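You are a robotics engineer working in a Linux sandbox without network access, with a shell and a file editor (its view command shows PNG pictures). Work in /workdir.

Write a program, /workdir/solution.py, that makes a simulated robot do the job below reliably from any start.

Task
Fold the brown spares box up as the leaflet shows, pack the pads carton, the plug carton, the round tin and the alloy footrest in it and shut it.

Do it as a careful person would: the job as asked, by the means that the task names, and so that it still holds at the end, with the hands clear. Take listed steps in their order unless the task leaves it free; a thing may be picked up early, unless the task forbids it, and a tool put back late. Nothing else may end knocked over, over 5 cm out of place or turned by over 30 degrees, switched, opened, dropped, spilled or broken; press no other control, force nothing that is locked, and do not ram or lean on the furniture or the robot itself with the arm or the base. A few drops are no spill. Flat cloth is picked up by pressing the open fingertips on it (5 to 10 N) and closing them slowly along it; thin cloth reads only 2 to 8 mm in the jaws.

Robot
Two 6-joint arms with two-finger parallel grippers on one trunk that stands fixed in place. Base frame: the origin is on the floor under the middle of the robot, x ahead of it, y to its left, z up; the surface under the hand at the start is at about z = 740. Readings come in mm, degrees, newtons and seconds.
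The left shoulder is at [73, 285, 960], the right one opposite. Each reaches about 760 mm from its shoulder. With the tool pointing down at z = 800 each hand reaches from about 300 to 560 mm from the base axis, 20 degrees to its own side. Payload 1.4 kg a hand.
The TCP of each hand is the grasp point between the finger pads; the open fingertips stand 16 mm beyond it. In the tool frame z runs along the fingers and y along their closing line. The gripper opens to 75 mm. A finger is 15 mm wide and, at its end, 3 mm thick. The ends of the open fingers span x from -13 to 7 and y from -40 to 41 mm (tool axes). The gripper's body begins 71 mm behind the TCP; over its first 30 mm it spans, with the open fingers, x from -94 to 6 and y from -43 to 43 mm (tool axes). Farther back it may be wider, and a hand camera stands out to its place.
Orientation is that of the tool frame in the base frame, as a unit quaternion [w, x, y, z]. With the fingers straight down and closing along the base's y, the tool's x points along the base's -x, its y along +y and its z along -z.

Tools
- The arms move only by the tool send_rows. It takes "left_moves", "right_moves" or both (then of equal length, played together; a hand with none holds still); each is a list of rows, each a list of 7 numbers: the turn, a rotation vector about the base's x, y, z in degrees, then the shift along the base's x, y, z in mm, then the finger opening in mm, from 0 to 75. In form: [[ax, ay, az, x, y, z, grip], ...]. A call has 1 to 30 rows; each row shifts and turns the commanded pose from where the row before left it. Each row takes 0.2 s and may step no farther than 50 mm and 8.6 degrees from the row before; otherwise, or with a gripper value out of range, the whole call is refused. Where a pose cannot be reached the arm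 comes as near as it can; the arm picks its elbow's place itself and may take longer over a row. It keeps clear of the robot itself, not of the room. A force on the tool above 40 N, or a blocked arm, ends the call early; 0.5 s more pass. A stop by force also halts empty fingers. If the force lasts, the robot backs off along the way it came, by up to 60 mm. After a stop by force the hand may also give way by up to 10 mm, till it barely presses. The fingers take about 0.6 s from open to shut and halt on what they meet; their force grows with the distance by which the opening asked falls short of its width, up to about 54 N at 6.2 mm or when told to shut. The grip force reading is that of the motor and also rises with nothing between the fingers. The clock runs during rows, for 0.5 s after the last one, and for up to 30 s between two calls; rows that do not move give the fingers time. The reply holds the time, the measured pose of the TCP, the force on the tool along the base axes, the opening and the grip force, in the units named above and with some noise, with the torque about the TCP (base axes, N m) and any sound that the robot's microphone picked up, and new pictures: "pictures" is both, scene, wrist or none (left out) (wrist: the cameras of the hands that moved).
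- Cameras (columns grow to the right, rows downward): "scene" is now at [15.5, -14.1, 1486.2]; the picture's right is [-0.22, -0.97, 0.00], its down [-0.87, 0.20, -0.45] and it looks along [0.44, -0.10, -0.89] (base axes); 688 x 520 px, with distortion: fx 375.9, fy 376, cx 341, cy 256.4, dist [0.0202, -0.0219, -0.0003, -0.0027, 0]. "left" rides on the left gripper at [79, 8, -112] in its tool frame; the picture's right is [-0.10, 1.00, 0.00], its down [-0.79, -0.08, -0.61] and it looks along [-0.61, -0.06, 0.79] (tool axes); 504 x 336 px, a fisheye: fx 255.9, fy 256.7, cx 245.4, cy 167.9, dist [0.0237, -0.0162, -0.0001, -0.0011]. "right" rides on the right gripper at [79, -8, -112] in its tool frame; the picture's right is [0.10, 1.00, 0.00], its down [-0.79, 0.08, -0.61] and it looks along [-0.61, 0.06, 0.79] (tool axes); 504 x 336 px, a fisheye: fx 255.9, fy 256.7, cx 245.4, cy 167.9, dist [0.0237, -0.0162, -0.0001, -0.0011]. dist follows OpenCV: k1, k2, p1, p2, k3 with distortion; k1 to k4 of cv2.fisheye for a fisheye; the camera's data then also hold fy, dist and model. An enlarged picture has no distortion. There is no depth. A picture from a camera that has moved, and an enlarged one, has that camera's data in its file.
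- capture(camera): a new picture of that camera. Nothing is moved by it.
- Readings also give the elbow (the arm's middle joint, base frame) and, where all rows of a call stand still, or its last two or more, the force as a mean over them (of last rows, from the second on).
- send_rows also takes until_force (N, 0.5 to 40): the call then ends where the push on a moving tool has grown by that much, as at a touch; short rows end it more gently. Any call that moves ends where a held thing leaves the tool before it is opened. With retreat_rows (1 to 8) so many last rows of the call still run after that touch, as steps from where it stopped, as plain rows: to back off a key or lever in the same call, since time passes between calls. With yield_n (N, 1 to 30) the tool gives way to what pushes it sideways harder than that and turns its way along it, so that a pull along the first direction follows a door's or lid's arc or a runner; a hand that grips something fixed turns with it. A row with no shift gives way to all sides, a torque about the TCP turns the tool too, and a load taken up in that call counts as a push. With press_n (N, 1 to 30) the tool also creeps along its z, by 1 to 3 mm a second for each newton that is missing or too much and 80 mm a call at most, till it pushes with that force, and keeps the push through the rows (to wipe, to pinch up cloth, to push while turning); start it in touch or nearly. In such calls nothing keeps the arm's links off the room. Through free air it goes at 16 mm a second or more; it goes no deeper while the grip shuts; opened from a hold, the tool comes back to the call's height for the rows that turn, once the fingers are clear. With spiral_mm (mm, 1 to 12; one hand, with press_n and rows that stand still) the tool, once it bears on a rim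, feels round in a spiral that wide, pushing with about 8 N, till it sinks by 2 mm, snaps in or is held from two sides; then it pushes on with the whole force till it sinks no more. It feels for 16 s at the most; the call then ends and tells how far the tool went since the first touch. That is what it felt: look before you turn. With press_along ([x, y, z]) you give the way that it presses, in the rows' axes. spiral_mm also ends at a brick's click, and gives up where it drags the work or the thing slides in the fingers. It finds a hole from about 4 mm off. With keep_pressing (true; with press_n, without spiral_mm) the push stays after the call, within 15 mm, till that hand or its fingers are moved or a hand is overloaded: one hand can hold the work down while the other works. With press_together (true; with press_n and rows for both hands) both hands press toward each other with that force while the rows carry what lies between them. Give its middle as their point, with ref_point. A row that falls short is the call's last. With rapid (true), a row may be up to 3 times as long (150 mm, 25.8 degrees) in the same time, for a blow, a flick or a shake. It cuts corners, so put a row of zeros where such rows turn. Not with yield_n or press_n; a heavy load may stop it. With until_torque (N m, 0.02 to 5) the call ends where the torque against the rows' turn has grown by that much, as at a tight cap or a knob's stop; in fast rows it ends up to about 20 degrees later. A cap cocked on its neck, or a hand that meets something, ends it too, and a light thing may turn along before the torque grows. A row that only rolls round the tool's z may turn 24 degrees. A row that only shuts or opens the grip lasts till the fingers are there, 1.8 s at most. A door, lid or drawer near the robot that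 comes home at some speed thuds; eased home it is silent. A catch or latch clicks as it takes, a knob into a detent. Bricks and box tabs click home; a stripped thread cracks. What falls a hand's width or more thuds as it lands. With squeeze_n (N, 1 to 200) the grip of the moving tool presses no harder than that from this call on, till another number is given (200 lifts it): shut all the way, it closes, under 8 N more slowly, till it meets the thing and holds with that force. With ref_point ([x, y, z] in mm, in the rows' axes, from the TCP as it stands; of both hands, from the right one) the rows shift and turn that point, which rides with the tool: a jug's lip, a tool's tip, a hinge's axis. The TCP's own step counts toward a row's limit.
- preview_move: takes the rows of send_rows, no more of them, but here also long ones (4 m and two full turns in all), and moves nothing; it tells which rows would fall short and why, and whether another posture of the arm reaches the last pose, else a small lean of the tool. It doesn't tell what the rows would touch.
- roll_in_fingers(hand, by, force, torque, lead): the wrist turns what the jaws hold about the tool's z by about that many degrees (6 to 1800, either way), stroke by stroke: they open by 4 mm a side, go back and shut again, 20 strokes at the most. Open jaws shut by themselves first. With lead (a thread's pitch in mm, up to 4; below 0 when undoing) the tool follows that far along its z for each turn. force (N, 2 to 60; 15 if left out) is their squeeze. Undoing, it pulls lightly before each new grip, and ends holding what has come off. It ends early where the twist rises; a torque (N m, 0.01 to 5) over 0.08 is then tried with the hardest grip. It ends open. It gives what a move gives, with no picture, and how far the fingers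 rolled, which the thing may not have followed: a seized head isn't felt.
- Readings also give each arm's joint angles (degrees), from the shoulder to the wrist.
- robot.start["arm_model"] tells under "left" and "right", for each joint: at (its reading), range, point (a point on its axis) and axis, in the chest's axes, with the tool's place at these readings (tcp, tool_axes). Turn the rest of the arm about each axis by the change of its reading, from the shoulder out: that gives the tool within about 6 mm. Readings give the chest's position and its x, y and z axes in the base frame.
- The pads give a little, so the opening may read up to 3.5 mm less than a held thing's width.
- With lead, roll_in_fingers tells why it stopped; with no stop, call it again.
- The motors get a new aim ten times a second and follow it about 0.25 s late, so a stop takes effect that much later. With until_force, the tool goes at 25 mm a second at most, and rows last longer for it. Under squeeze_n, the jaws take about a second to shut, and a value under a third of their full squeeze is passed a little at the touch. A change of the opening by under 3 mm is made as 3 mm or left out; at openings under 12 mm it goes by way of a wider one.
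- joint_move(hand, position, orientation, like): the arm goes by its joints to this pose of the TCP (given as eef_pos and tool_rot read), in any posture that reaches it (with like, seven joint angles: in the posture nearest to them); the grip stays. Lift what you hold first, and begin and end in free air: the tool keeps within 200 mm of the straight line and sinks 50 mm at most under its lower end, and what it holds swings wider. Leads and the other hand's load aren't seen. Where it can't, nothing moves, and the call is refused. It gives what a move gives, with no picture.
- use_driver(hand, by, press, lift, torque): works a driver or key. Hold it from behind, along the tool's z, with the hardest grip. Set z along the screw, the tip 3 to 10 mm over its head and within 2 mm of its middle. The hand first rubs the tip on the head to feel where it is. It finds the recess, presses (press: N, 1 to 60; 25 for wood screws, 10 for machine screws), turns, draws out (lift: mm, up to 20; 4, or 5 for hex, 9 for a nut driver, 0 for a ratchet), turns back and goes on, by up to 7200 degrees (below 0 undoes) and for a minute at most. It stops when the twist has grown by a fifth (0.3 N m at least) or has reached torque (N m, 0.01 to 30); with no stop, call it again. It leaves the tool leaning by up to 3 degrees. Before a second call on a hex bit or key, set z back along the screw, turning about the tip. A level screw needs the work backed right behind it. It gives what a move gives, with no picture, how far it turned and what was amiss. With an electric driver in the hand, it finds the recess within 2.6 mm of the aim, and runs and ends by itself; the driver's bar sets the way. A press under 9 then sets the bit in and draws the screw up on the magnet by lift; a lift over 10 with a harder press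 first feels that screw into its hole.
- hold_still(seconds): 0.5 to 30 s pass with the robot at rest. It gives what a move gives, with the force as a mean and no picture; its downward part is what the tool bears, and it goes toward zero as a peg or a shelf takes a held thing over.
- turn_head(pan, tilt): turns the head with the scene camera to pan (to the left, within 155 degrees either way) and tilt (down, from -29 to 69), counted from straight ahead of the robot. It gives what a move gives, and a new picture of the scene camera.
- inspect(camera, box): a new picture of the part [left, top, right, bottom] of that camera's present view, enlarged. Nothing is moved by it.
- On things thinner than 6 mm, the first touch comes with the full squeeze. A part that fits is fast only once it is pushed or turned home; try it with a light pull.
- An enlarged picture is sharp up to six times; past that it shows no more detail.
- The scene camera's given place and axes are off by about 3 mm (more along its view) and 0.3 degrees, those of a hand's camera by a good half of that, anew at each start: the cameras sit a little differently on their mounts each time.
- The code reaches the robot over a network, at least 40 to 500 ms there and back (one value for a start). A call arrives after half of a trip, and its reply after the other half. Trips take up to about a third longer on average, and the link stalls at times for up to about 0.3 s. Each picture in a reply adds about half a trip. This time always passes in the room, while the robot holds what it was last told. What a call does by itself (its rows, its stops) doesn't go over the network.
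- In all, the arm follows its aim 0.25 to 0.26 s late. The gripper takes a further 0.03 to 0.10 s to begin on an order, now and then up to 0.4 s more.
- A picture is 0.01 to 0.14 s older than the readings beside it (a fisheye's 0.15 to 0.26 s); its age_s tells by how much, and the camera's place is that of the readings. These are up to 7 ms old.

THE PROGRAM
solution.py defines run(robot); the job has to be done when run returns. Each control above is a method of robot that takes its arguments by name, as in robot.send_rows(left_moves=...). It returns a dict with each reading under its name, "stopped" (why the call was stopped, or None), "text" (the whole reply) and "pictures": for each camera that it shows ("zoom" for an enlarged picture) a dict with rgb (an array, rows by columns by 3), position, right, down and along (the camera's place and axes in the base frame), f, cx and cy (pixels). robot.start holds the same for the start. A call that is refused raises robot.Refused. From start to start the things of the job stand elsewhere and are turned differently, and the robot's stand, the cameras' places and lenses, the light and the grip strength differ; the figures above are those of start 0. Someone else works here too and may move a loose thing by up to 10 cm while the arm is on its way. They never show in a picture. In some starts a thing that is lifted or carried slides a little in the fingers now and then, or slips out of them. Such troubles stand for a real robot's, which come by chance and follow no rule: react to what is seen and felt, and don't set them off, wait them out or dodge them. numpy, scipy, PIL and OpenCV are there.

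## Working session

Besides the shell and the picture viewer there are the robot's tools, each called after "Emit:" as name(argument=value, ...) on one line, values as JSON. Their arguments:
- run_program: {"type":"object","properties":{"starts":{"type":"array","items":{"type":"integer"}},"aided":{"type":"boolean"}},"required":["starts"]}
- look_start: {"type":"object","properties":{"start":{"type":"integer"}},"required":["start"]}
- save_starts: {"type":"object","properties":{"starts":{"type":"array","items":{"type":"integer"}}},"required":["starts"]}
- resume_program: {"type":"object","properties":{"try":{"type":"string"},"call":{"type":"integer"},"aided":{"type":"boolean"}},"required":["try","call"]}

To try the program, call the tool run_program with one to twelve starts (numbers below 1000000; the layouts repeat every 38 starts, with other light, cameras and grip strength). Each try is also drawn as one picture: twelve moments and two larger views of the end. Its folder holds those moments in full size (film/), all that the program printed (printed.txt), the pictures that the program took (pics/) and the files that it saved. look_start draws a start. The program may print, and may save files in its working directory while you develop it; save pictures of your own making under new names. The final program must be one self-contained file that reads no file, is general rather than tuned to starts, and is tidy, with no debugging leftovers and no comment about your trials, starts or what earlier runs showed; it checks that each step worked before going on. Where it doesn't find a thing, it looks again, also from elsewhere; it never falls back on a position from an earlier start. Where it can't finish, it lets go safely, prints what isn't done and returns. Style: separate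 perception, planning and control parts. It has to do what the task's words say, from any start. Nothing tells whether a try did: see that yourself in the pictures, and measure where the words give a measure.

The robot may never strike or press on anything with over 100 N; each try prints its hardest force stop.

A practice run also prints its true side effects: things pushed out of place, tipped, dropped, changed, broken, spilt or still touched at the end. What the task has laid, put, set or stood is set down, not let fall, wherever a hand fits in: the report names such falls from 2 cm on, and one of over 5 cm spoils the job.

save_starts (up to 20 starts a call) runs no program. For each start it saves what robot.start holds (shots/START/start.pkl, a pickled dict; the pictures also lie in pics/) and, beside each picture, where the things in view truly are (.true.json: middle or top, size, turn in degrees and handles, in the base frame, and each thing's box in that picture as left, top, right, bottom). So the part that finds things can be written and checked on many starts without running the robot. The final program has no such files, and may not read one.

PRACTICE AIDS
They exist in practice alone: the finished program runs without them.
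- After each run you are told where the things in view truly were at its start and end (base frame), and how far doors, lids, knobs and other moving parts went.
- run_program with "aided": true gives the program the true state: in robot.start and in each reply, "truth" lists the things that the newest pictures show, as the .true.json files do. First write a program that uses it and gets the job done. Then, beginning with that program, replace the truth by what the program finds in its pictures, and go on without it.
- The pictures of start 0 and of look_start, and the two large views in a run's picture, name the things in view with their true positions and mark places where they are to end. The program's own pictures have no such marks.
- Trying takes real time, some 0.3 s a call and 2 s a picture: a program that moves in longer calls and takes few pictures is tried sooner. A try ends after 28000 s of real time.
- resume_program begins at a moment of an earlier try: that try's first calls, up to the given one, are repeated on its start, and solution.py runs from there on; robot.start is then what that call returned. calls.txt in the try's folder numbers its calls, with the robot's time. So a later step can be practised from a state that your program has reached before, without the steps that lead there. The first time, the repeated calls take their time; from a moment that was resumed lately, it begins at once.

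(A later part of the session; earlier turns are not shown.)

```bash
cd /workdir && cat lib/e_eyes.py lib/f_plan.py lib/g_hands.py
```

```text
# ======================================================================
# Looking: the cameras, tied to one world frame
# ======================================================================

DOWN = np.diag([-1.0, 1.0, -1.0])


class Eyes:
    """Takes pictures. The world frame is the scene camera's, levelled on the flat blank."""

    def __init__(self, rig):
        self.rig, self.robot = rig, rig.robot
        self.level, self.box, self.doubt = np.eye(4), None, np.zeros((3, 3))
        self.overview = View(rig.robot.start["pictures"]["scene"])

    def scene(self, reply=None):
        reply = reply or self.robot.capture(camera="scene")
        self.overview = View(reply["pictures"]["scene"])
        self.overview.pose = self.level @ self.overview.given
        return self.overview

    def zoom(self, points, margin=8):
        """An enlarged scene picture that holds the points."""
        self.overview.pose = self.level @ self.overview.given
        pixels = self.overview.project(points)
        low = np.maximum(pixels.min(0) - margin, 0)
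        high = np.minimum(pixels.max(0) + margin, self.overview.size - 1)
        view = View(self.robot.inspect(camera="scene", box=[int(v) for v in (*low, *high)])["pictures"]["zoom"])
        view.pose = self.level @ view.given
        return view

    def wrist(self, arm):
        view = View(self.robot.capture(camera=arm.name)["pictures"][arm.name])
        view.pose = arm.pose @ arm.mount
        return view

    def robot_hulls(self, viewer=None):
        """Convex point sets that cover both arms, without the camera that is looking."""
        hulls = []
        for arm in self.rig.arms:
            parts = hand_parts(arm.opening)
            hulls += [apply(arm.pose, part) for part in (parts[:3] if arm is viewer else parts)]
            if arm is not viewer:
                hulls += arm_parts(arm.kin, arm.q)
        return hulls

    def blocker(self, viewer=None, margin=4.0):
        hulls = self.robot_hulls(viewer)
        fixed = None if viewer is None else (viewer.pose @ viewer.mount)[:3, 3]

        def blocked(points, eye):
            if fixed is not None:
                return hidden_by(hulls, points + fixed - eye, fixed, margin)
            return hidden_by(hulls, points, eye, margin) | (points[:, 0] < PLATE_SHADOW)
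        return blocked

    def level_on(self, box):
        """Take the flat blank as the measure of the bench's height and tilt. Returns the Box."""
        view = self.zoom(box_points(box))
        fit = Fit(view, box, dict(x=10, y=10, yaw=3, z=5, roll=0.3, pitch=0.3), blocked=self.blocker()).run(18)
        if fit.support < 0.7:
            raise Failure("the flat blank is not seen clearly")
        eye, centre = view.pose[:3, 3], fit.box.pose[:3, 3]
        x, y, _ = centre + (centre - eye) * (TABLE_Z - centre[2]) / (centre[2] - eye[2])
        flat = Box(x, y, fit.box["yaw"])
        self.level = flat.pose @ inverse(fit.box.pose) @ self.level
        self.box = flat
        return flat

    def touched(self, shift=4.0, angle=1.5):
        """The box may have slid by about this much."""
        self.doubt = self.doubt + np.diag([shift, shift, angle]) ** 2

    def look(self, arm, **folds):
        """From one wrist picture, update the box and the arm's pose error. folds: for the creases that have been
        worked, the least and greatest likely angle. Returns whether the picture served."""
        view, box, blocked, pivot = self.wrist(arm), self.box, self.blocker(arm), arm.pose[:3, 3]
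        shift, angle = arm.error.spreads(arm.q)
        shift, angle = np.hypot(shift, self.doubt[0, 0] ** 0.5), np.hypot(angle, self.doubt[2, 2] ** 0.5)
        reach = min(30.0, 4 + 1.2 * shift + 6 * angle)
        bent = {name: 2.0 for name in PANELS if abs(box[name]) > 1 or name in folds}
        if folds:
            skip = [n for name in folds for n in carried(name)]
            fit = Fit(view, box, {}, (2 * shift, 2 * angle), blocked, pivot, skip).run(reach)
            view.pose, reach = fit.camera, 4.0
            for name, (low, high) in folds.items():
                box = box.changed(**{name: Fit(view, box, blocked=blocked).scan(name, np.arange(low, high + 1, 2.0))})
        self.fit = fit = Fit(view, box, bent, (2 * shift, 2 * angle), blocked, pivot).run(reach)
        if fit.support < 0.7 or fit.count < 40:
            return False
        step, self.doubt = arm.error.learn(arm.q, arm.heading, fit.camera @ inverse(arm.mount), fit.cov[-6:, -6:],
                                           box.pose[:3, 3], self.doubt)
        self.box = fit.box.changed(x=box["x"] + step[0], y=box["y"] + step[1], yaw=box["yaw"] + step[2])
        arm.goal = arm.error.true_pose(arm.goal_q, np.zeros(6))
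        return True


def box_points(box, names=PANELS):
    frames = box.frames()
    return np.concatenate([apply(frames[n], np.c_[PANELS[n].outline, np.zeros(len(PANELS[n].outline))]) for n in names])


# ======================================================================
# Planning: hand poses and paths, worked out from the box as it is seen
# ======================================================================

TIP = vec(1.5, 0, 16)


def hand(yaw, lean, tip, at=TIP):
    """A tool pose with its point at on tip; lean: the direction that the fingers point to, and how far from down."""
    rot = turn(vec(sind(lean[0]), -cosd(lean[0]), 0), lean[1]) @ turn(Z, yaw) @ DOWN
    return frame(rot, vec(*tip) - rot @ at)


def raised(pose, height):
    return frame(pos=Z * height) @ pose


def drawn_back(pose, length):
    return pose @ frame(pos=-Z * length)


def free_way(arm, target, grip, obstacles, speed):
    """Samples that take the arm to the target clear of the obstacles, over the top where need be."""
    def room(q):
        hulls = arm.hulls(arm.error.true_pose(q, np.zeros(6)), max(grip, arm.grip))
        return min(clearance(hulls, obstacles, 25.0), min(hull[:, 2].min() for hull in hulls[:5]) - TABLE_Z)

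    needed = min(room(arm.goal_q), room(arm.joints_for(target)[0]), 25.0) - 3
    best = None
    for height in (0, 120, 190, 260, 330):
        lifted = [raised(pose, TABLE_Z + height - pose[2, 3]) for pose in (arm.goal, target)
                  if pose[2, 3] < TABLE_Z + height - 10]
        samples = arm.swing([pose for pose in lifted if arm.margin(pose) > 0] + [target], grip, speed)
        least = min(room(q) for q, _, _ in samples)
        if least >= needed:
            return samples
        if best is None or least > best[0]:
            best = least, samples
    if best[0] <= 0 < needed:
        raise Failure("the %s arm finds no free way" % arm.name)
    return best[1]


def crease_moment(angle, length):
    """What a crease of this length resists with (N mm) when first bent to this angle."""
    return length / 167 * min(13.0 * angle, 101 + 5.6 * angle)


class Sweep:
    """A finger pad that folds a panel whose neighbour lies on the bench: u runs outward from the crease, z up from
    the bench, and lean tips the hand outward. sense is 1 if the tool's +y finger pushes; tilt tips the hand along
    the crease."""

    OPENING, LEAN, OVERLAP = 50.0, 6.0, 9.0

    def __init__(self, box, name, along, sense, tilt):
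        panel = PANELS[name]
        side = np.cross(Z, panel.outward)
        place = frame(np.c_[panel.outward, side, Z], panel.hinge * (1, 1, 0) + np.abs(side) * along)
        self.frame = box.frames()[panel.parent] @ place
        self.depth, self.length = panel.depth, np.linalg.norm(panel.outline[0] - panel.outline[-1])
        self.rot = turn(Z, -90 * sense) @ DOWN @ turn(Y, tilt)
        self.tip = TIP + Y * sense * self.OPENING / 2 - X * 4.5 * np.sign(tilt)

    def step(self, u, z, push=(0, 0), wait=0.0, lean=None):
        rot = turn(Y, self.LEAN if lean is None else lean) @ self.rot
        pose = self.frame @ frame(rot, vec(u, 0, z) - rot @ self.tip)
        return Step(pose, self.OPENING, self.frame[:3, :3] @ vec(push[0], 0, push[1]), self.tip, wait)

    def bearing(self, angle, overlap=0.0, inward=0.0, load=1.0, extra=0.0, wait=0.0, lean=None):
        """The pad against the panel at this angle, its tip overlap short of the edge. It pushes with load times what
        the crease resists, extra more along the arc, and inward towards the crease."""
        lean = self.LEAN if lean is None else lean
        out, ahead = vec(cosd(angle), sind(angle)), vec(-sind(angle), cosd(angle))
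        edge = vec(0, CARD / 2) + self.depth * out - CARD / 2 * ahead
        on_face = angle > 90 - lean
        pad = out if on_face else vec(sind(lean), cosd(lean))
        overlap = overlap if on_face else min(overlap, edge[1] / pad[1])
        push = load * crease_moment(angle, self.length) / (self.depth - overlap * on_face) + extra
        return self.step(*(edge - overlap * pad), push * ahead - inward * out, wait, lean)

    def hover(self, height=45.0):
        return self.step(self.depth + 12, height)

    def approach(self, inward):
        """Down on the bench beside the panel, then along it against the edge."""
        beside = self.depth + 9
        return [self.hover(8), self.step(beside, 0, (0, -1), 0.4), self.step(beside, 0, (0, -4), 0.4),
                self.step(self.depth, 0, (-3, -4), 0.8), self.step(self.depth, 0, (-inward, -4), 0.6)]

    def polar(self, arm):
        """The pushing tip's angle and distance from the crease."""
        u, _, z = apply(inverse(self.frame), arm.point(self.tip))
        return np.degrees(np.arctan2(z - CARD / 2, u)) % 360 if u < 0 else np.degrees(np.arctan2(z, u)), np.hypot(u, z)

    def release(self, top):
        rest = 0.57 * (top - 13.6)
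        steps = [self.bearing(angle, self.OVERLAP, load=load)
                 for angle, load in zip(np.linspace(top, rest - 8, 6)[1:], (0.6, 0.4, 0.2, 0, 0))]
        return steps + [self.step(self.depth * cosd(rest) + 22, 48), self.step(self.depth * cosd(rest) + 22, 75)]


# ======================================================================
# The job: moving about, looking and shifting the box
# ======================================================================

PARK = {"left": frame(DOWN, (250, 520, 1000)), "right": frame(DOWN, (250, -480, 1000))}
SURVEY = {"left": ((-20, (0, 15), (20, 120, 110)), (-80, (-90, 30), (-20, 20, 80)),
                   (30, (0, 10), (-40, 200, 80)), (-90, (0, 25), (-120, 60, 70))),
          "right": ((40, (40, 20), (-30, -80, 110)), (90, (0, 30), (-120, 0, 70)),
                    (90, (90, 35), (0, -60, 80)), (0, (60, 25), (-40, -140, 80)))}


class Worker:
    """The robot at the bench: what all steps of the job share."""

    def __init__(self, robot):
        self.rig = Rig(robot)
        self.eyes = Eyes(self.rig)
        self.left, self.right = self.rig.arms

    @property
    def box(self):
        return self.eyes.box

    def obstacles(self, arm):
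        other = self.rig.other(arm)
        return other.hulls(other.pose, other.opening) + (self.box.slabs() if self.box else [])

    def travel(self, arm, pose, grip=None, speed=200.0):
        samples = free_way(arm, pose, arm.grip if grip is None else grip, self.obstacles(arm), speed)
        if self.rig.play({arm: samples}, free=True):
            raise Failure("the %s arm was stopped on its way" % arm.name)

    def park(self, arm):
        self.travel(arm, PARK[arm.name])

    def look(self, arm, **folds):
        ok = self.eyes.look(arm, **folds)
        seen(self.eyes, arm, ok, folds)  # dev
        return ok

    def find_box(self):
        self.rig.move_both({arm: [PARK[arm.name]] for arm in self.rig.arms}, speed=220)
        box, _ = find_blank(self.eyes.scene(self.rig.take(self.rig.robot.turn_head(pan=12, tilt=62))))
        self.eyes.level_on(box)

    def survey(self, arm):
        """Learn the arm's pose error from several views of the blank."""
        for yaw, lean, tip in SURVEY[arm.name]:
            pose = self.box.pose @ hand(yaw, lean, tip)
            if arm.margin(pose) > 2:
                self.travel(arm, pose)
                self.look(arm)

    def drag(self, x, y):
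        """Slide the flat blank under the left fingertips."""
        arm, shift = self.left, vec(x - self.box["x"], y - self.box["y"], 0)
        if np.linalg.norm(shift) < 12:
            return
        start = self.box.pose @ hand(-60, (0, 0), (-30, 30, CARD))
        end = frame(pos=shift) @ start
        self.travel(arm, raised(start, 25), 75)
        push = 12 * (0.5 * unit(shift) - Z)
        self.rig.move(arm, raised(start, 3), Step(start, push=-Z * 12), Step(start, push=push), Step(end, push=push),
                      Step(end, push=push, wait=0.4), Step(end, push=-Z * 12), end, raised(end, 70), speed=80)
        tell(self.rig, "dragged")  # dev
        self.eyes.box = self.box.changed(x=x, y=y)
        self.eyes.touched(10, 3)
        self.look(arm)

    def hold(self, arm, pose, press=17.0):
        """Set the shut fingertips down on the card and keep it pressed to the bench."""
        self.travel(arm, raised(pose, 25), 0)
        self.rig.move(arm, raised(pose, 3), Step(pose, push=-Z * press), speed=60)

    def lift_off(self, arm, height=70.0):
        self.rig.move(arm, arm.goal, raised(arm.goal, height))

    def work(self, arm, steps, speed, press=20.0, brace=0.75):
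        """Follow the steps while the other hand holds the box down and braces it against the push."""
        holder, samples = self.rig.other(arm), arm.sample(steps, speed)
        held = [(holder.goal_q, holder.grip, Step(holder.goal, push=-Z * press - brace * push[:3] * (1, 1, 0)).push)
                for _, _, push in samples]
        return self.rig.play({arm: samples, holder: held})

    def prise(self, arm, sweep, grab=12.0, top=40.0):
        """Press the pad on a flat panel's edge and raise it by friction; the crease keeps some of that.
        Returns the angle reached."""
        self.work(arm, sweep.approach(grab), 60)
        tell(self.rig, " grab", arm, sweep.frame, sweep.tip)  # dev
        angle, extra = 0.0, 3.0
        for _ in range(6):
            target = min(angle + 16, top + 4)
            self.work(arm, [sweep.bearing(a, 0, grab, extra=extra) for a in np.linspace(angle, target, 4)[1:]], 40)
            reached, radius = sweep.polar(arm)
            tell(self.rig, " prise %.0f x%.0f: %.0f r%.0f" % (target, extra, reached, radius), arm, sweep.frame, sweep.tip)  # dev
            if abs(radius - sweep.depth) > 9 or reached > target + 18:
                break
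            angle, extra = max(reached, 0), np.clip(extra + 0.25 * (target - reached), 0, 9)
            if angle > top - 4:
                break
        self.work(arm, [sweep.bearing(max(angle - 12, 8), 0, 3, 0.3), sweep.hover(20)], 70)
        return angle

    def bend(self, arm, sweep, top):
        """From under a panel's raised edge, bend it to the angle top and let it come back."""
        self.work(arm, sweep.approach(3)[:-1], 60)
        tell(self.rig, " under", arm, sweep.frame, sweep.tip)  # dev
        for angles in (np.arange(14, 63, 12), np.arange(74, 111, 12), np.linspace(120, top, 5)):
            steps = [sweep.bearing(a, sweep.OVERLAP, max(0, 8 - a / 10), extra=3) for a in angles]
            self.work(arm, steps + steps[-1:], 70)
            reached, radius = sweep.polar(arm)
            tell(self.rig, " bend %.0f: %.0f r%.0f" % (angles[-1], reached, radius), arm, sweep.frame, sweep.tip)  # dev
            if abs(radius - sweep.depth + sweep.OVERLAP) > 16 or reached > angles[-1] + 30:
                self.work(arm, [sweep.step(0, 70)], 90)
                return 0.0
        self.work(arm, sweep.release(top), 90)
        return reached
```

```bash
cd /workdir && cat lib/c_vision.py exp/common.py
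```

```text
# ======================================================================
# Perception: the box
# ======================================================================

def in_polygon(points, polygon):
    x, y = points[:, :1], points[:, 1:2]
    a, b = polygon, np.roll(polygon, -1, 0)
    dy = np.where(b[:, 1] == a[:, 1], 1e-9, b[:, 1] - a[:, 1])
    crossing = ((a[:, 1] > y) != (b[:, 1] > y)) & (x < a[:, 0] + (y - a[:, 1]) * (b[:, 0] - a[:, 0]) / dy)
    return crossing.sum(1) % 2 == 1


def cut_edges(spacing=4.0):
    """Points along the blank's cut edges: panel, place and outward normal."""
    rows = []
    loops = [(n, p.outline, set(p.creases) | {len(p.outline) - 1}, 1) for n, p in enumerate(PANELS.values())]
    loops += [(0, slot, set(), -1) for slot in SLOTS]
    for n, loop, skip, sense in loops:
        for k, (a, b) in enumerate(zip(loop, np.roll(loop, -1, 0))):
            length = np.linalg.norm(b - a)
            if k in skip or length < 7:
                continue
            normal = vec(b[1] - a[1], a[0] - b[0]) / length
            if in_polygon(np.array([(a + b) / 2 + 0.1 * normal]), loop)[0]:
                normal = -normal
            for s in np.linspace(2.5, length - 2.5, int(length / spacing)):
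                rows.append([n, *(a + (b - a) * s / length), *(sense * normal)])
    rows = np.array(rows)
    return rows[:, 0].astype(int), rows[:, 1:3], rows[:, 3:5]


EDGE_PANEL, EDGE_POINT, EDGE_NORMAL = cut_edges()


def cast(frames, eye, points):
    """For rays from the eye through the points: the first panel met (-1: none) and how far along (1: at the point)."""
    nearest, which = np.full(len(points), np.inf), np.full(len(points), -1)
    for n, (name, panel) in enumerate(PANELS.items()):
        back = inverse(frames[name])
        start, ends = apply(back, eye), apply(back, points)
        level = CARD if start[2] > CARD / 2 else 0.0
        share = (level - start[2]) / np.where(ends[:, 2] == start[2], 1e-9, ends[:, 2] - start[2])
        hits = start[:2] + share[:, None] * (ends[:, :2] - start[:2])
        met = (share > 0) & (share < nearest) & in_polygon(hits, panel.outline)
        if panel.parent is None:
            met &= ~(in_polygon(hits, SLOTS[0]) | in_polygon(hits, SLOTS[1]))
        nearest[met], which[met] = share[met], n
    return which, nearest


def brownness(rgb):
    """High on the card, low on the bench, the robot and the leaflet."""
    r, g, b = cv2.split(cv2.GaussianBlur(rgb.astype(np.float32), (0, 0), 0.6))
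    return (r - b) + 0.35 * g


def card_mask(rgb):
    r, g, b = cv2.split(cv2.GaussianBlur(rgb.astype(np.float32), (0, 0), 0.8))
    total = r + g + b + 20
    warm = (r - b) / total
    warm -= np.median(warm)
    return (warm > 0.055) & (g > 0.66 * r) & (g < 1.02 * r) & (b > 0.3 * g) & (total > 110)


def top_view(view, image, x_range, y_range, z, scale):
    """The picture laid onto a level plane: rows along x, columns along y, scale px per mm."""
    xs, ys = np.meshgrid(np.arange(*x_range, 1 / scale), np.arange(*y_range, 1 / scale), indexing="ij")
    pixels = view.project(np.stack([xs, ys, np.full_like(xs, z)], -1))
    return view.sample(image, pixels), view.inside(pixels)


PLATE_SHADOW = 200.0


def find_blank(view):
    """Match the flat blank's outline at every turn. Returns the Box and the share of it that looks like card."""
    scale, x0, y0, half = 0.25, -300.0, -800.0, 100
    card, seen = top_view(view, card_mask(view.rgb).astype(np.float32), (x0, 1200), (y0, 1200), TABLE_Z + CARD, scale)
    seen[:int((PLATE_SHADOW - x0) * scale)] = False
    evidence = np.where(seen, 1.6 * card - 0.6, 0).astype(np.float32)
    best = None
    for yaw in np.arange(-180, 180, 2.0):
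        shape = np.zeros((2 * half + 1, 2 * half + 1), np.float32)
        for panel in PANELS.values():
            corners = (panel.outline @ turn(Z, yaw)[:2, :2].T * scale + half)[:, ::-1]
            cv2.fillPoly(shape, [np.round(corners * 16).astype(np.int32)], 1.0, shift=4)
        rim = cv2.dilate(shape, np.ones((7, 7))) - shape
        scores = cv2.matchTemplate(evidence, shape - rim, cv2.TM_CCORR)
        _, score, _, (col, row) = cv2.minMaxLoc(scores)
        if best is None or score > best[0]:
            patch = np.s_[row:row + 2 * half + 1, col:col + 2 * half + 1]
            share = (card[patch] * seen[patch] * shape).sum() / shape.sum()
            best = score, Box(x0 + (row + half) / scale, y0 + (col + half) / scale, yaw), share
    return best[1:]


class Fit:
    """Fits the box's cut edges to a picture. free: the box's unknowns with their spreads;
    camera: the spreads (mm, degrees) of the camera's own pose, if that is unknown too."""

    def __init__(self, view, box, free=None, camera=None, blocked=None, pivot=None, skip=()):
        self.view, self.start, self.blocked = view, box, blocked
        self.used = np.array([name not in skip for name in PANELS])[EDGE_PANEL]
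        self.names = list(free or {})
        spreads = [free[name] for name in self.names]
        self.spreads = vec(*spreads, *(np.repeat(camera, 3) if camera else ()))
        self.values = np.zeros(len(self.spreads))
        self.pivot = view.pose[:3, 3] if pivot is None else pivot
        self.image = brownness(view.rgb)
        self.support, self.count, self.errors = 0.0, 0, self.spreads

    def unpack(self, values):
        box = self.start.changed(**{n: self.start[n] + v for n, v in zip(self.names, values)})
        rest = values[len(self.names):]
        if len(rest) == 0:
            return box, self.view.pose
        return box, frame(pos=rest[:3]) @ about(self.pivot, rest[3:], 1.0) @ self.view.pose

    @staticmethod
    def place(box, panels, points):
        frames = np.array(list(box.frames().values()))[panels]
        return np.einsum("nij,nj->ni", frames[:, :3, :3], points) + frames[:, :3, 3]

    def outline(self, box, camera):
        """The edge points that show against the bench: panel, place on the blank, pixel, and normal in the picture."""
        frames, eye = box.frames(), camera[:3, 3]
        above = vec(*[apply(inverse(f), eye)[2] > CARD / 2 for f in frames.values()])
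        local = np.c_[EDGE_POINT, CARD * above[EDGE_PANEL]]
        outward = np.c_[EDGE_NORMAL, np.zeros(len(local))]
        points = self.place(box, EDGE_PANEL, local)
        pixels = self.view.project(points, camera)
        along = self.view.project(self.place(box, EDGE_PANEL, local + np.cross(outward, Z)), camera) - pixels
        across = self.view.project(self.place(box, EDGE_PANEL, local + outward), camera) - pixels
        normals = along[:, ::-1] * (1, -1) / np.maximum(np.linalg.norm(along, axis=1, keepdims=True), 1e-6)
        width = (normals * across).sum(1)
        normals *= np.sign(width)[:, None]
        ok = self.used & self.view.inside(pixels, 4) & (np.abs(width) > 0.25 * np.linalg.norm(along, axis=1))
        ok &= cast(frames, eye, self.place(box, EDGE_PANEL, local - outward))[0] == EDGE_PANEL
        for step in (1.0, 4.0):
            ok &= cast(frames, eye, self.place(box, EDGE_PANEL, local + step * outward))[0] < 0
        if self.blocked is not None:
            ok &= ~self.blocked(points, eye)
        return EDGE_PANEL[ok], local[ok], pixels[ok], normals[ok]

    def search(self, pixels, normals, reach):
        """Along each normal, the offset of the best step from card to bench, and its strength."""
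        steps = np.arange(-reach - 2, reach + 2.01, 0.5)
        profile = self.view.sample(self.image, pixels[:, None] + steps[None, :, None] * normals[:, None])
        fall = profile[:, :-4] - profile[:, 4:]
        offsets = steps[2:-2]
        best = np.argmax((fall * np.exp(-0.5 * (offsets / (1.2 * reach)) ** 2))[:, 1:-1], axis=1) + 1
        rows = np.arange(len(best))
        left, mid, right = fall[rows, best - 1], fall[rows, best], fall[rows, best + 1]
        shift = np.clip((left - right) / np.minimum(2 * (left - 2 * mid + right), -1e-6), -1, 1)
        return offsets[best] + 0.5 * shift, mid

    def scan(self, name, angles):
        """The fold of one crease at which the edges that hang on it fit best."""
        box, camera = self.unpack(self.values)
        self.used = np.isin(EDGE_PANEL, [list(PANELS).index(n) for n in carried(name)])
        scores = []
        for angle in angles:
            _, _, pixels, normals = self.outline(box.changed(**{name: angle}), camera)
            strength = self.search(pixels, normals, 2.5)[1] if len(pixels) else np.zeros(0)
            scores.append(np.clip(strength - 8, -8, 20).sum())
        return float(angles[np.argmax(scores)])

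    def run(self, reach):
        """Refine, starting with a search of reach pixels to either side."""
        while True:
            box, camera = self.unpack(self.values)
            panels, local, pixels, normals = self.outline(box, camera)
            if len(panels) < 8:
                self.support, self.count = 0.0, 0
                break
            offsets, strength = self.search(pixels, normals, reach)
            strong = strength > max(6.0, 0.25 * np.percentile(strength, 80))
            slopes = []
            for nudge in 0.05 * np.eye(len(self.values)):
                other, eye = self.unpack(self.values + nudge)
                slopes.append(((self.view.project(self.place(other, panels, local), eye) - pixels) * normals).sum(1))
            slopes, step = np.array(slopes).T / 0.05, np.zeros(len(self.values))
            for width in (0.6, 0.35, 0.25, 0.25):
                misses = offsets - slopes @ step
                weights = strong / (1 + (misses / (width * reach)) ** 2) ** 2 / max(1.0, 0.25 * reach) ** 2
                normal = slopes.T @ (weights[:, None] * slopes) + np.diag(self.spreads ** -2.0)
                step = np.linalg.solve(normal, slopes.T @ (weights * offsets) - self.values / self.spreads ** 2)
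            self.values = self.values + step
            self.cov = np.linalg.inv(normal)
            self.errors = np.sqrt(np.diag(self.cov))
            self.good = strong & (np.abs(offsets - slopes @ step) < 1.5)
            self.panels, self.pixels = panels, pixels + offsets[:, None] * normals
            self.support, self.count = self.good.mean(), int(self.good.sum())
            if reach <= 3:
                break
            reach = max(3.0, 0.65 * reach)
        self.box, self.camera = self.unpack(self.values)
        return self


# ---------------------------------------------------------------- development helpers
import json, time
np.set_printoptions(linewidth=220, suppress=True, precision=1)
LOGF = open('log.txt', 'w')
SHORT = {'left side':'near','right side':'far','left front ear':'near_front','right front ear':'far_front','left back ear':'near_back','right back ear':'far_back','front wall':'front','wall top':'top','inner wall':'inner','back wall':'back','lid':'lid','lid flap':'flap','left lid wing':'near_wing','right lid wing':'far_wing'}
def log(*a):
    LOGF.write(' '.join(str(x) for x in a) + '\n'); LOGF.flush()
def truth_of(reply):
    t = reply.get('truth') or []
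    if isinstance(t, dict): t = t.get('things', [])
    out = {}
    for x in t:
        n = x['name']
        if n == 'brown spares box': out['box'] = (*x['centre'], x['yaw'], x['tilt'])
        elif n[17:] in SHORT and abs(x['now']) > 1.9: out[SHORT[n[17:]]] = x['now']
    return out
LAST = {}
def tell(rig, tag, arm=None, ref=None, at=(1.5, 0, 16)):
    s = f"[{rig.reply.get('t')}] {tag}"
    if arm is not None and arm.name + '_moment' in rig.reply:
        dq = arm.kin.solve(arm.aim)[0] - arm.q; J = arm.kin.jacobian(arm.q)
        tau = -(np.degrees(J[:3].T @ arm.force) / 1000 + J[3:].T @ vec(*rig.reply[arm.name + '_moment']))
        with open('joints.txt', 'a') as f: f.write('%-22s dq %s tau %s lead %s trim %s\n' % (tag, dq.round(1), np.array2string(tau, precision=2), arm.lead.round(1), arm.trim.round(1)))
    if arm is not None:
        ref = inverse(ref) if ref is not None else np.eye(4)
        tip = apply(ref @ arm.pose, at)
        s += f" {arm.name[0]} g {arm.opening} gF {rig.reply.get(arm.name + '_finger_force'):.0f} tip {tip.round()} off {(tip - apply(ref @ arm.goal, at)).round()} rot {rotvec(arm.pose[:3, :3] @ arm.goal[:3, :3].T).round()} F {arm.force.round()} lag %.0f/%.0f" % distance(arm.aim, arm.kin.forward(arm.q))
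    T = truth_of(rig.reply); now = {k: T.get(k, 0) for k in list(T) + list(LAST)} if T else {}
    new = {k: v for k, v in now.items() if np.abs(np.subtract(v, LAST.get(k, 0))).max() > 1.01}; LAST.update(new)
    if rig.reply.get('stopped'):
        with open('stops.txt', 'a') as f: f.write(tag + '\n' + rig.reply['text'][:1500] + '\n')
    text = rig.reply.get('text') or ''; k = text.lower().find('sound')
    log(s.replace('. ', ' ').replace('.]', ']').replace('  ', ' '), '|', ' '.join(f'{k}={v:.0f}' if k != 'box' else '(%d %d %d %d %d)' % v for k, v in new.items()), (rig.reply.get('stopped') or '').split(' (the read')[0].split('; the comm')[0].replace('stopped in ', 'STOP ').replace('the force on the tool passed its limit at', 'F').replace('the arm was ', ''), text[k:k + 80].split('\n')[0] if k >= 0 else '')
def seen(eyes, arm, ok, names=()):
    b = eyes.box; T = truth_of(eyes.rig.reply)
    log('   look', arm.name[0], ok, 'n', eyes.fit.count, 'sup %.2f' % eyes.fit.support, 'miss', getattr(arm.error, 'miss', np.zeros(1)).round(), 'box %.0f %.0f %.1f' % (b['x'], b['y'], b['yaw']), ' '.join('%s %.0f(%.0f)' % (k, b[k], T.get(k, 0)) for k in names))

import pickle, base64, io, zlib, os
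class Counted:
    def __init__(self, robot, calls=0): self._r, self.calls, self.start, self.Refused = robot, calls, robot.start, robot.Refused
    def __getattr__(self, name):
        f = getattr(self._r, name)
        def g(*a, **k):
            self.calls += 1
            return f(*a, **k)
        return g
def _flat(o, seen):
    if isinstance(o, Counted): return ('@robot',)
    if type(o).__name__ in ('function', 'Fit'): return None
    if isinstance(o, np.ndarray): return None if o.size > 50000 else o
    if globals().get(type(o).__name__) is type(o):
        if id(o) in seen: return ('@ref', id(o))
        seen.add(id(o)); return ('@obj', id(o), type(o).__name__, _flat(o.__dict__, seen))
    if isinstance(o, dict): return {k: _flat(v, seen) for k, v in o.items()}
    if isinstance(o, (list, tuple)): return type(o)(_flat(v, seen) for v in o)
    return o
def _unflat(o, seen, robot):
    if isinstance(o, tuple) and o and isinstance(o[0], str) and o[0][:1] == '@':
        if o[0] == '@robot': return robot
        if o[0] == '@ref': return seen[o[1]]
        x = seen[o[1]] = object.__new__(globals()[o[2]]); x.__dict__.update(_unflat(o[3], seen, robot)); return x
    if isinstance(o, dict): return {k: _unflat(v, seen, robot) for k, v in o.items()}
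    if isinstance(o, (list, tuple)): return type(o)(_unflat(v, seen, robot) for v in o)
    return o
def checkpoint(name, job):
    robot = job.rig.robot
    open(f'ck_{name}_{robot.calls}.pkl', 'wb').write(pickle.dumps((robot.calls, _flat(job, set())))); log('CHECKPOINT', name, robot.calls)
def restore(robot):
    robot = Counted(robot)
    robot.calls, job = pickle.loads(zlib.decompress(base64.b64decode(CK)))
    job = _unflat(job, {}, robot)
    job.rig.take(robot.capture(camera='scene'))
    return job
CK = None
def peek(job, cam, point, half=22):
    """zoom of a wrist camera round a world point"""
    v = View(dict(job.rig.robot.start['pictures'][cam.name])) if cam.name in job.rig.robot.start.get('pictures', {}) else None
    c = apply(inverse(cam.pose @ cam.mount), point); r = np.hypot(*c[:2]); t = np.arctan2(r, c[2])
    px = vec(250, 168) + 256 * t * c[:2] / r
    job.rig.robot.inspect(camera=cam.name, box=[int(np.clip(px[0] - 1.5 * half, 0, 503 - 3 * half)), int(np.clip(px[1] - half, 0, 335 - 2 * half)), int(np.clip(px[0] + 1.5 * half, 3 * half, 503)), int(np.clip(px[1] + half, 2 * half, 335))])
```

```bash
cd /workdir && cat exp/e3.py exp/e4.py exp/e8.py exp/e9.py tmp/build.sh tmp/lg.sh tmp/viz.py
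```

```text
DEPTH = dict(near=52.9, far=52.9, near_wing=44.6, far_wing=44.6, flap=44.0)
def crease(box, name, along):
    """frame on the crease: x outward, z up, origin at the bench's level"""
    p = PANELS[name]; side = np.cross(Z, p.outward)
    return box.frames()[p.parent] @ frame(np.c_[p.outward, side, Z], p.hinge * (1, 1, 0) + np.abs(side) * along)
def jaw(C, sense, lean, u, z, at):
    """sense: +1 if the tool's +y finger is the outer one; lean: inward"""
    rot = turn(Y, -lean) @ turn(Z, -90 * sense) @ DOWN
    return C @ frame(rot, vec(u, 0, z) - rot @ vec(*at))
def lever(rig, eyes, a, name, along, sense, phis, squeeze=5, press=12, inset=14):
    d = DEPTH[name]; g = d + inset + 6
    tip = lambda g: vec(1.5, -sense * (g / 2 + 3), 16)
    C = crease(eyes.box, name, along)
    rig.move(a, Step(jaw(C, sense, -2.7, -inset - 3, 60, tip(g)), g), jaw(C, sense, -2.7, -inset - 3, 25, tip(g))); 
    look(eyes, a); C = crease(eyes.box, name, along); cb = type('B', (), dict(pose=C))
    rig.move(a, jaw(C, sense, -2.7, -inset - 3, 10, tip(g)), speed=60); tell(rig, 'above', a, cb, tip(g))
    rig.move(a, jaw(C, sense, -2.7, -inset - 3, 4, tip(g)), Step(jaw(C, sense, -2.7, -inset - 3, 3, tip(g)), push=-Z * press), speed=40); tell(rig, 'down', a, cb, tip(g))
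    g = d + inset
    P = Step(jaw(C, sense, -2.7, -inset - 3, 3, tip(g)), 0, push=-Z * press)
    rig.move(a, P, P, P, squeeze_n=squeeze); tell(rig, 'shut', a, cb, tip(a.opening))
    rig.take(rig.robot.hold_still(seconds=1)); tell(rig, 'wait', a, cb, tip(a.opening))
    inset = np.clip(a.opening - d, 0, 22); last = -2.7
    for phi in phis:
        steps = []
        for p in np.linspace(last, phi, int(np.ceil((phi - last) / 4)) + 1)[1:]:
            g = inset * cosd(p) + np.sqrt(d * d - (inset * sind(p)) ** 2)
            steps.append(Step(jaw(C, sense, p, -inset - 3, 3, tip(g)), push=-Z * press, at=tip(g)))
        last = phi
        rig.move(a, *steps, speed=100); tell(rig, f'phi {phi}', a, cb, tip(a.opening))
        if phi == 12: rig.robot.inspect(camera=a.name, box=[245 + 60 * sense - 40, 95, 245 + 60 * sense + 40, 155])
        if a.opening < d - 6: break
    P = Step(jaw(C, sense, last, -inset - 3, 3, tip(75)), 75, push=-Z * 6, at=tip(75))
    rig.move(a, P, P); tell(rig, 'open', a, cb, tip(75))
    rig.move(a, jaw(C, sense, last, -inset - 3, 5, tip(75)), jaw(C, sense, last, -inset - 3, 25, tip(75)), jaw(C, sense, 0, -inset - 3, 70, tip(75))); tell(rig, 'up')
    eyes.box = eyes.box.changed(**{name: truth_of(rig.reply).get(name, 0)}); eyes.touched()
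def run(robot):
    robot = Counted(robot)
    rig, eyes, box = restore(robot)
    L, R = rig.arms
    rig.take(robot.capture(camera='scene'))
    lever(rig, eyes, L, 'far', 20, 1, (2, 7, 12, 16, 20, 24, 28, 32, 38, 45), squeeze=12, press=22)
    lever(rig, eyes, L, 'far', 20, 1, (2, 12.1, 20, 28, 36, 45, 55), squeeze=7, press=18)
    rig.take(robot.hold_still(seconds=5)); tell(rig, 'later')
    checkpoint('lifted', robot, rig, eyes, box)
DEPTH = dict(near=52.9, far=52.9, near_wing=44.6, far_wing=44.6, flap=44.0)
def crease(box, name, along):
    """frame on the crease: x outward, z up, origin at the bench's level"""
    p = PANELS[name]; side = np.cross(Z, p.outward)
    return box.frames()[p.parent] @ frame(np.c_[p.outward, side, Z], p.hinge * (1, 1, 0) + np.abs(side) * along)
def jaw(C, sense, lean, u, z, at):
    """sense: +1 if the tool's +y finger is the outer one; lean: inward"""
    rot = turn(Y, -lean) @ turn(Z, -90 * sense) @ DOWN
    return C @ frame(rot, vec(u, 0, z) - rot @ vec(*at))
def lever(rig, eyes, a, name, along, sense, phis, squeeze=5, press=12, inset=14):
    d = DEPTH[name]; g = d + inset + 6
    tip = lambda g: vec(1.5, -sense * (g / 2 + 3), 16)
    C = crease(eyes.box, name, along)
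    rig.move(a, Step(jaw(C, sense, -2.7, -inset - 3, 60, tip(g)), g), jaw(C, sense, -2.7, -inset - 3, 25, tip(g))); 
    look(eyes, a); C = crease(eyes.box, name, along); cb = type('B', (), dict(pose=C))
    rig.move(a, jaw(C, sense, -2.7, -inset - 3, 10, tip(g)), speed=60); tell(rig, 'above', a, cb, tip(g))
    rig.move(a, jaw(C, sense, -2.7, -inset - 3, 4, tip(g)), Step(jaw(C, sense, -2.7, -inset - 3, 3, tip(g)), push=-Z * press), speed=40); tell(rig, 'down', a, cb, tip(g))
    g = d + inset
    P = Step(jaw(C, sense, -2.7, -inset - 3, 3, tip(g)), 0, push=-Z * press)
    rig.move(a, P, P, P, squeeze_n=squeeze); tell(rig, 'shut', a, cb, tip(a.opening))
    rig.take(rig.robot.hold_still(seconds=1)); tell(rig, 'wait', a, cb, tip(a.opening))
    inset = np.clip(a.opening - d, 0, 22); last = -2.7
    for phi in phis:
        steps = []
        for p in np.linspace(last, phi, int(np.ceil((phi - last) / 4)) + 1)[1:]:
            g = inset * cosd(p) + np.sqrt(d * d - (inset * sind(p)) ** 2)
            steps.append(Step(jaw(C, sense, p, -inset - 3, 3, tip(g)), push=-Z * press, at=tip(g)))
        last = phi
        rig.move(a, *steps, speed=100); tell(rig, f'phi {phi}', a, cb, tip(a.opening))
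        if phi == 12: rig.robot.inspect(camera=a.name, box=[245 + 60 * sense - 40, 95, 245 + 60 * sense + 40, 155])
        if a.opening < d - 6: break
    P = Step(jaw(C, sense, last, -inset - 3, 3, tip(75)), 75, push=-Z * 6, at=tip(75))
    rig.move(a, P, P); tell(rig, 'open', a, cb, tip(75))
    rig.move(a, jaw(C, sense, last, -inset - 3, 5, tip(75)), jaw(C, sense, last, -inset - 3, 25, tip(75)), jaw(C, sense, 0, -inset - 3, 70, tip(75))); tell(rig, 'up')
    eyes.box = eyes.box.changed(**{name: truth_of(rig.reply).get(name, 0)}); eyes.touched()
def run(robot):
    robot = Counted(robot)
    rig, eyes, box = restore(robot)
    a, R = rig.arms
    rig.take(robot.capture(camera='scene'))
    eyes.box = eyes.box.changed(far=28.7)
    C = crease(eyes.box, 'far', 30); cb = type('B', (), dict(pose=C)); sense = 1
    tip = lambda g: vec(1.5, -sense * (g / 2 + 3), 16)
    I = lambda lean, g, u=-8, z=3, press=0, grip=None: Step(jaw(C, sense, lean, u, z, tip(g)), grip, push=-Z * press, at=tip(g))
    rig.move(a, I(5, 70, z=70, grip=70), I(5, 70, z=40)); look(eyes, a, far=5); C = crease(eyes.box, 'far', 30); cb.pose = C
    rig.move(a, I(0, 70, z=8), I(0, 70, press=10), speed=60); tell(rig, 'down', a, cb, tip(70))
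    rig.move(a, I(0, 60, press=12, grip=0), I(0, 52, press=12), I(0, 50, press=12), I(0, 50, press=12), squeeze_n=10); tell(rig, 'shut', a, cb, tip(a.opening))
    g = a.opening
    rig.move(a, I(45, g, press=14), speed=100); tell(rig, 'lever', a, cb, tip(a.opening))
    rig.move(a, I(5, g, press=12), speed=100); tell(rig, 'back', a, cb, tip(a.opening))
    rig.move(a, I(0, 60, press=8, grip=60), I(0, 60, press=8)); tell(rig, 'open', a, cb, tip(a.opening))
    def M(lean, press=5, grip=None, r=6): return Step(jaw(C, sense, lean, -r * sind(lean), 1.4 + r * cosd(lean), (1.5, 0, 16)), grip, push=-Z * press)
    for over, wait in ((45, 0), (45, 15), (62, 0), (68, 0)):
        g0 = a.opening
        rig.move(a, *[I(-3, g, u=-6, z=4, press=2, grip=g) for g in np.linspace(g0, 20, 4)], M(-3, 0, 8, 10), M(-3, 0, 8, 10), M(-3, 0, 8, 20), M(-3, 0, 0, 20), M(-3, 0, 0, 20), M(-3, 0, 0, 20), squeeze_n=200); tell(rig, 'pinched', a, cb)
        rig.move(a, M(20, 8, r=20), M(over - 15, 8, r=20), M(over, 8, r=20), speed=100); tell(rig, f'over {over}', a, cb)
        if wait: rig.take(robot.hold_still(seconds=wait)); tell(rig, 'waited', a, cb)
        if over > 65: robot.inspect(camera=a.name, box=[60, 0, 440, 280])
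        rig.move(a, M(20, 4, r=20), M(-3, 0, r=20), speed=100); tell(rig, f'back', a, cb)
        rig.move(a, *[I(-3, g, u=-6, z=12, grip=g) for g in (20, 40, 40)]); tell(rig, 'open', a, cb, tip(a.opening))
    checkpoint('over', robot, rig, eyes, box)
def side(job, name, A, sense, hx, top=150):
    rig = job.rig; H = rig.other(A); k = A.side
    job.travel(A, raised(job.box.pose @ hand(0, (-90 * k, 40), (0, 150 * k, CARD)), 110), 60)
    job.hold(H, job.box.pose @ hand(0, (90 * k, 40), (hx, -25 * k, CARD))); tell(rig, 'hold', H, job.box.pose)
    S = Sweep(job.box, name, 25 * k, sense, -35)
    job.travel(A, S.hover().pose, S.OPENING); job.look(A)
    S = Sweep(job.box, name, 25 * k, sense, -35)
    for n in range(3):
        a = job.prise(A, S); tell(rig, 'prised')
        if a > 22: break
    job.bend(A, S, top); tell(rig, 'bent')
    job.lift_off(H, 90)
    job.eyes.box = job.box.changed(**{name: truth_of(rig.reply).get(name, 0)}); job.eyes.touched(); job.look(A)
def run(robot):
    if CK: job = restore(robot)
    else:
        job = Worker(Counted(robot)); job.find_box(); job.survey(job.left); job.drag(392, 85); job.drag(392, 85); job.park(job.left); job.survey(job.right)
        checkpoint('placed', job)
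    side(job, 'far', job.left, 1, 25); side(job, 'near', job.right, 1, -25)
    checkpoint('sides', job)
def run(robot):
    job = restore(robot); A, H, rig = job.right, job.left, job.rig; k = -1
    job.travel(A, raised(job.box.pose @ hand(0, (-90 * k, 30), (0, 150 * k, CARD)), 110), 60)
    job.hold(H, job.box.pose @ hand(0, (90 * k, 45), (-25, -35 * k, CARD)))
    tilt, G = -15, 12
    S = Sweep(job.box, 'near', 45 * k, 1, tilt); d = S.depth
    job.travel(A, S.step(d + 5, 30).pose, S.OPENING); job.look(A); S = Sweep(job.box, 'near', 45 * k, 1, tilt)
    P = apply(S.frame, (d - 10, 0, 3))
    job.work(A, [S.step(d + 6, 8), S.step(d + 6, 0, (0, -1), 0.4), S.step(d + 6, 0, (0, -4), 0.4)], 60); tell(rig, 'table', A, S.frame, S.tip); peek(job, H, P, 35)
    robot.capture(camera='left')
    job.work(A, [S.step(d, 0, (-6, -3), 0.8), S.step(d, 0, (-G, -4), 0.8)], 60); tell(rig, f'{tilt, G} grab', A, S.frame, S.tip); peek(job, H, P, 35)
    for z, f in ((0, -1), (1, 1), (3, 2), (6, 3)):
        job.work(A, [S.step(np.sqrt(d * d - z * z), z, (-G, f), 0.4)], 60); tell(rig, f' up {z} {f}', A, S.frame, S.tip); peek(job, H, P, 35)
        if S.polar(A)[1] < d - 12 or S.polar(A)[0] > 60: break
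#!/bin/bash
# usage: build.sh experiment.py [checkpoint.pkl]
cd /workdir; cat lib/[a-h]_*.py exp/common.py $1 > solution.py
if [ -n "$2" ]; then python3 -c "
import base64,zlib,sys
print('CK =',repr(base64.b64encode(zlib.compress(open('$2','rb').read())).decode()))" >> solution.py; fi
python3 -m py_compile solution.py
#!/bin/bash
# usage: lg.sh RUN [grep -v pattern]
for d in /workdir/runs/$(printf %03d $((10#${1%%_*})))_*${2}; do echo "== $d"; grep -v "${3:-^   look}" $d/log.txt | cut -c1-170; grep -A12 Traceback $d/printed.txt | tail -6; done
import sys; sys.path.insert(0,'/workdir/tmp')
from dev import *
np.set_printoptions(linewidth=200,suppress=True,precision=1)
ST=startof(31); L,R=Arm('left',ST),Arm('right',ST)
NAMES=['f-','f+','body','wrist','cam','upper','fore','motors']
def worst(a,b,an=NAMES,bn=NAMES):
    return min((round(gap(p,q)),n,m) for p,n in zip(a,an) for q,m in zip(b,bn))
def slabs(box):
    fr=box.frames()
    return {n:apply(fr[n],np.array([(x,y,z) for x,y in p.outline for z in (0,CARD)])) for n,p in PANELS.items()}
def picture(box,groups,views=((0,90),(0,0),(90,0)),size=420,scale=0.7,centre=None):
    ims=[]; centre=box.pose[:3,3]+(0,0,60) if centre is None else centre
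    for az,el in views:
        Rm=turn(Z,az)@turn(Y,el); fwd,right,down=Rm[:,0],-Rm[:,1],-Rm[:,2]
        im=np.full((size,size,3),40,np.uint8); faces=[]
        for hulls,col in [(list(slabs(box).values()),(100,150,190))]+list(zip(groups,[(200,120,120),(120,200,120),(120,120,220)])):
            for h in hulls:
                ch=ConvexHull(h)
                for s,e in zip(ch.simplices,ch.equations):
                    if e[:3]@fwd<-1e-6: faces.append((h[s].mean(0)@fwd,h[s],np.array(col)*(0.55+0.45*abs(e[:3]@unit(-fwd+0.5*right-0.6*down)))))
        for _,p,c in sorted(faces,key=lambda f:-f[0]):
            uv=np.c_[(p-centre)@right,(p-centre)@down]*scale+size/2
            cv2.fillConvexPoly(im,np.round(uv*8).astype(np.int32),tuple(map(int,c)),cv2.LINE_AA,3)
        ims.append(im)
    return ims
```

View /workdir/start0/pics/000_scene.png

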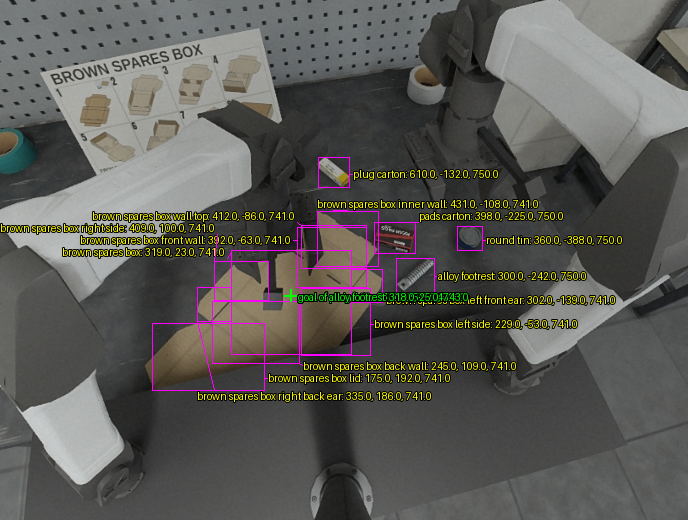

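```bash
cd /workdir && ls runs | tr '\n' ' '; echo; tmp/lg.sh 18 | head -90
```

```text
003_start7 004_start7 005_start7 006_start31 006_start35 007_start31 008_start31 009_start31 010_start31 011_start31 012_start31 013_start31 014_start31 015_start31 016_start69 017_start31 018_start31 019_start29 019_start7 020_start29 021_start31 022_start29 022_start7 023_start29 023_start31 024_start31 025_start31 026_start31 027_start31 028_start31 029_start31 030_start31 
== /workdir/runs/018_start31
[32.9] dragged | (374 118 741 -6 0)  
CHECKPOINT dragged 14
[42.1] far shut l g 65.9 gF 9 tip [-16 -0  1] off [ 0 -0 -2] rot [ 0 0 -0] F [-4 1 21] |   
[45.0] lever 36 57.3 l g 47.2 gF 0 tip [-12  1 -2] off [-6 1 -7] rot [ 0 -1 -0] F [-2 -1 18] | (377 117 741 -6 0)  
[49.0] up | (375 118 741 -6 0)  
[53.4] far shut l g 74.9 gF 0 tip [-23 -1  4] off [0 0 0] rot [0 0 0] F [ 1 -0 2] |  stopped in row 4 (left hand): the force on the tool passed its limit at 40 N (the rea
[58.6] lever 56 55.9 l g 48.1 gF 0 tip [-10 -3  0] off [0 0 0] rot [0 0 0] F [ 1 -2 1] | far=3 stopped in row 19 (left hand): the arm was blocked (hand on something outsi
[63.0] up | (370 121 741 -6 0)  
[72.0] near shut l g 69.5 gF 0 tip [-14 -5  4] off [0 0 0] rot [0 0 0] F [-2 1 4] |  stopped in row 7 (left hand): the force on the tool passed its limit at 40 N (the rea
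[76.7] lever 36 59.8 l g 50.2 gF 0 tip [-7 -3 3] off [ 3 -3 -3] rot [ 1 2 -1] F [-1 -1 18] | near=10  
[80.5] up |   
[85.7] near shut l g 69.1 gF 6 tip [-16 -3  4] off [0 0 0] rot [0 0 0] F [-0 -0 2] | (365 121 741 -6 0) stopped in row 8 (left hand): the force on the tool passed its lim
[89.6] lever 40 56.2 l g 48.4 gF 17 tip [-4 -2 2] off [ 6 -2 -3] rot [ 1 2 -0] F [-1 1 17] | (371 120 741 -6 0) near=54  
[93.7] up | near=24  
[103.5] far_wing shut l g 57.4 gF 7 tip [-16  2  2] off [ 2 2 -0] rot [0 0 0] F [-6 0 25] |   
[106.4] lever 36 48.8 l g 40.7 gF 0 tip [-13  4 -2] off [-6 4 -7] rot [ 1 -1 1] F [-4 -1 20] | far_wing=16  
[110.3] up |   
[117.1] far_wing shut l g 56.3 gF 9 tip [-16 -0  1] off [ 1 -0 -2] rot [ 0 0 -0] F [-1 -2 25] | (374 120 742 -6 0)  
[121.5] lever 56 44.1 l g 35.5 gF 3 tip [-3 -1 5] off [0 0 0] rot [0 0 0] F [-0 0 -1] | (371 119 742 -5 0) far_wing=81 stopped in row 15 (left hand): the arm was blocked 
[125.9] up | (368 118 742 -4 0) far_wing=41  
[135.9] near_wing shut l g 60.8 gF 6 tip [-16  1 -0] off [ 4 1 -3] rot [-0 1 0] F [-4 -4 29] |   
[138.7] lever 36 51.1 l g 42.1 gF 0 tip [-15  1  2] off [-6 1 -3] rot [-0 1 -0] F [ 1 -1 17] | near_wing=9  
[142.4] up | (365 120 742 -3 0)  
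[148.6] near_wing shut l g 61.9 gF 9 tip [-17  1 -0] off [ 3 1 -3] rot [-0 1 1] F [-3 -3 26] |   
[151.9] lever 44 49.2 l g 40.7 gF 0 tip [-13  1  2] off [-2 1 -4] rot [-0 2 -0] F [ 0 -2 15] | near_wing=21  
[155.7] up | (357 121 742 -4 0)  
[166.5] flap shut l g 57.1 gF 17 tip [-15  6  2] off [ 4 6 -1] rot [-0 1 0] F [ 1 1 27] | (357 125 742 -4 0)  
[169.4] lever 36 48.4 l g 41.6 gF 4 tip [-5 5 -0] off [ 2 5 -5] rot [1 0 0] F [-0 -3 28] | (357 121 742 -4 0) flap=41  
[173.8] up | (357 118 741 -4 0) flap=18  
[180.3] flap shut l g 56.3 gF 16 tip [-17  2  1] off [ 3 2 -1] rot [-0 -0 0] F [ 3 2 23] | (357 123 742 -4 0)  
[184.4] lever 56 36.4 l g 34.4 gF 14 tip [-6 2 2] off [ 2 2 -1] rot [ 1 0 -0] F [ 0 -1 22] | (357 119 742 -4 0) flap=84  
[189.5] up | (356 115 741 -4 0) flap=42  
CHECKPOINT levered 74
```

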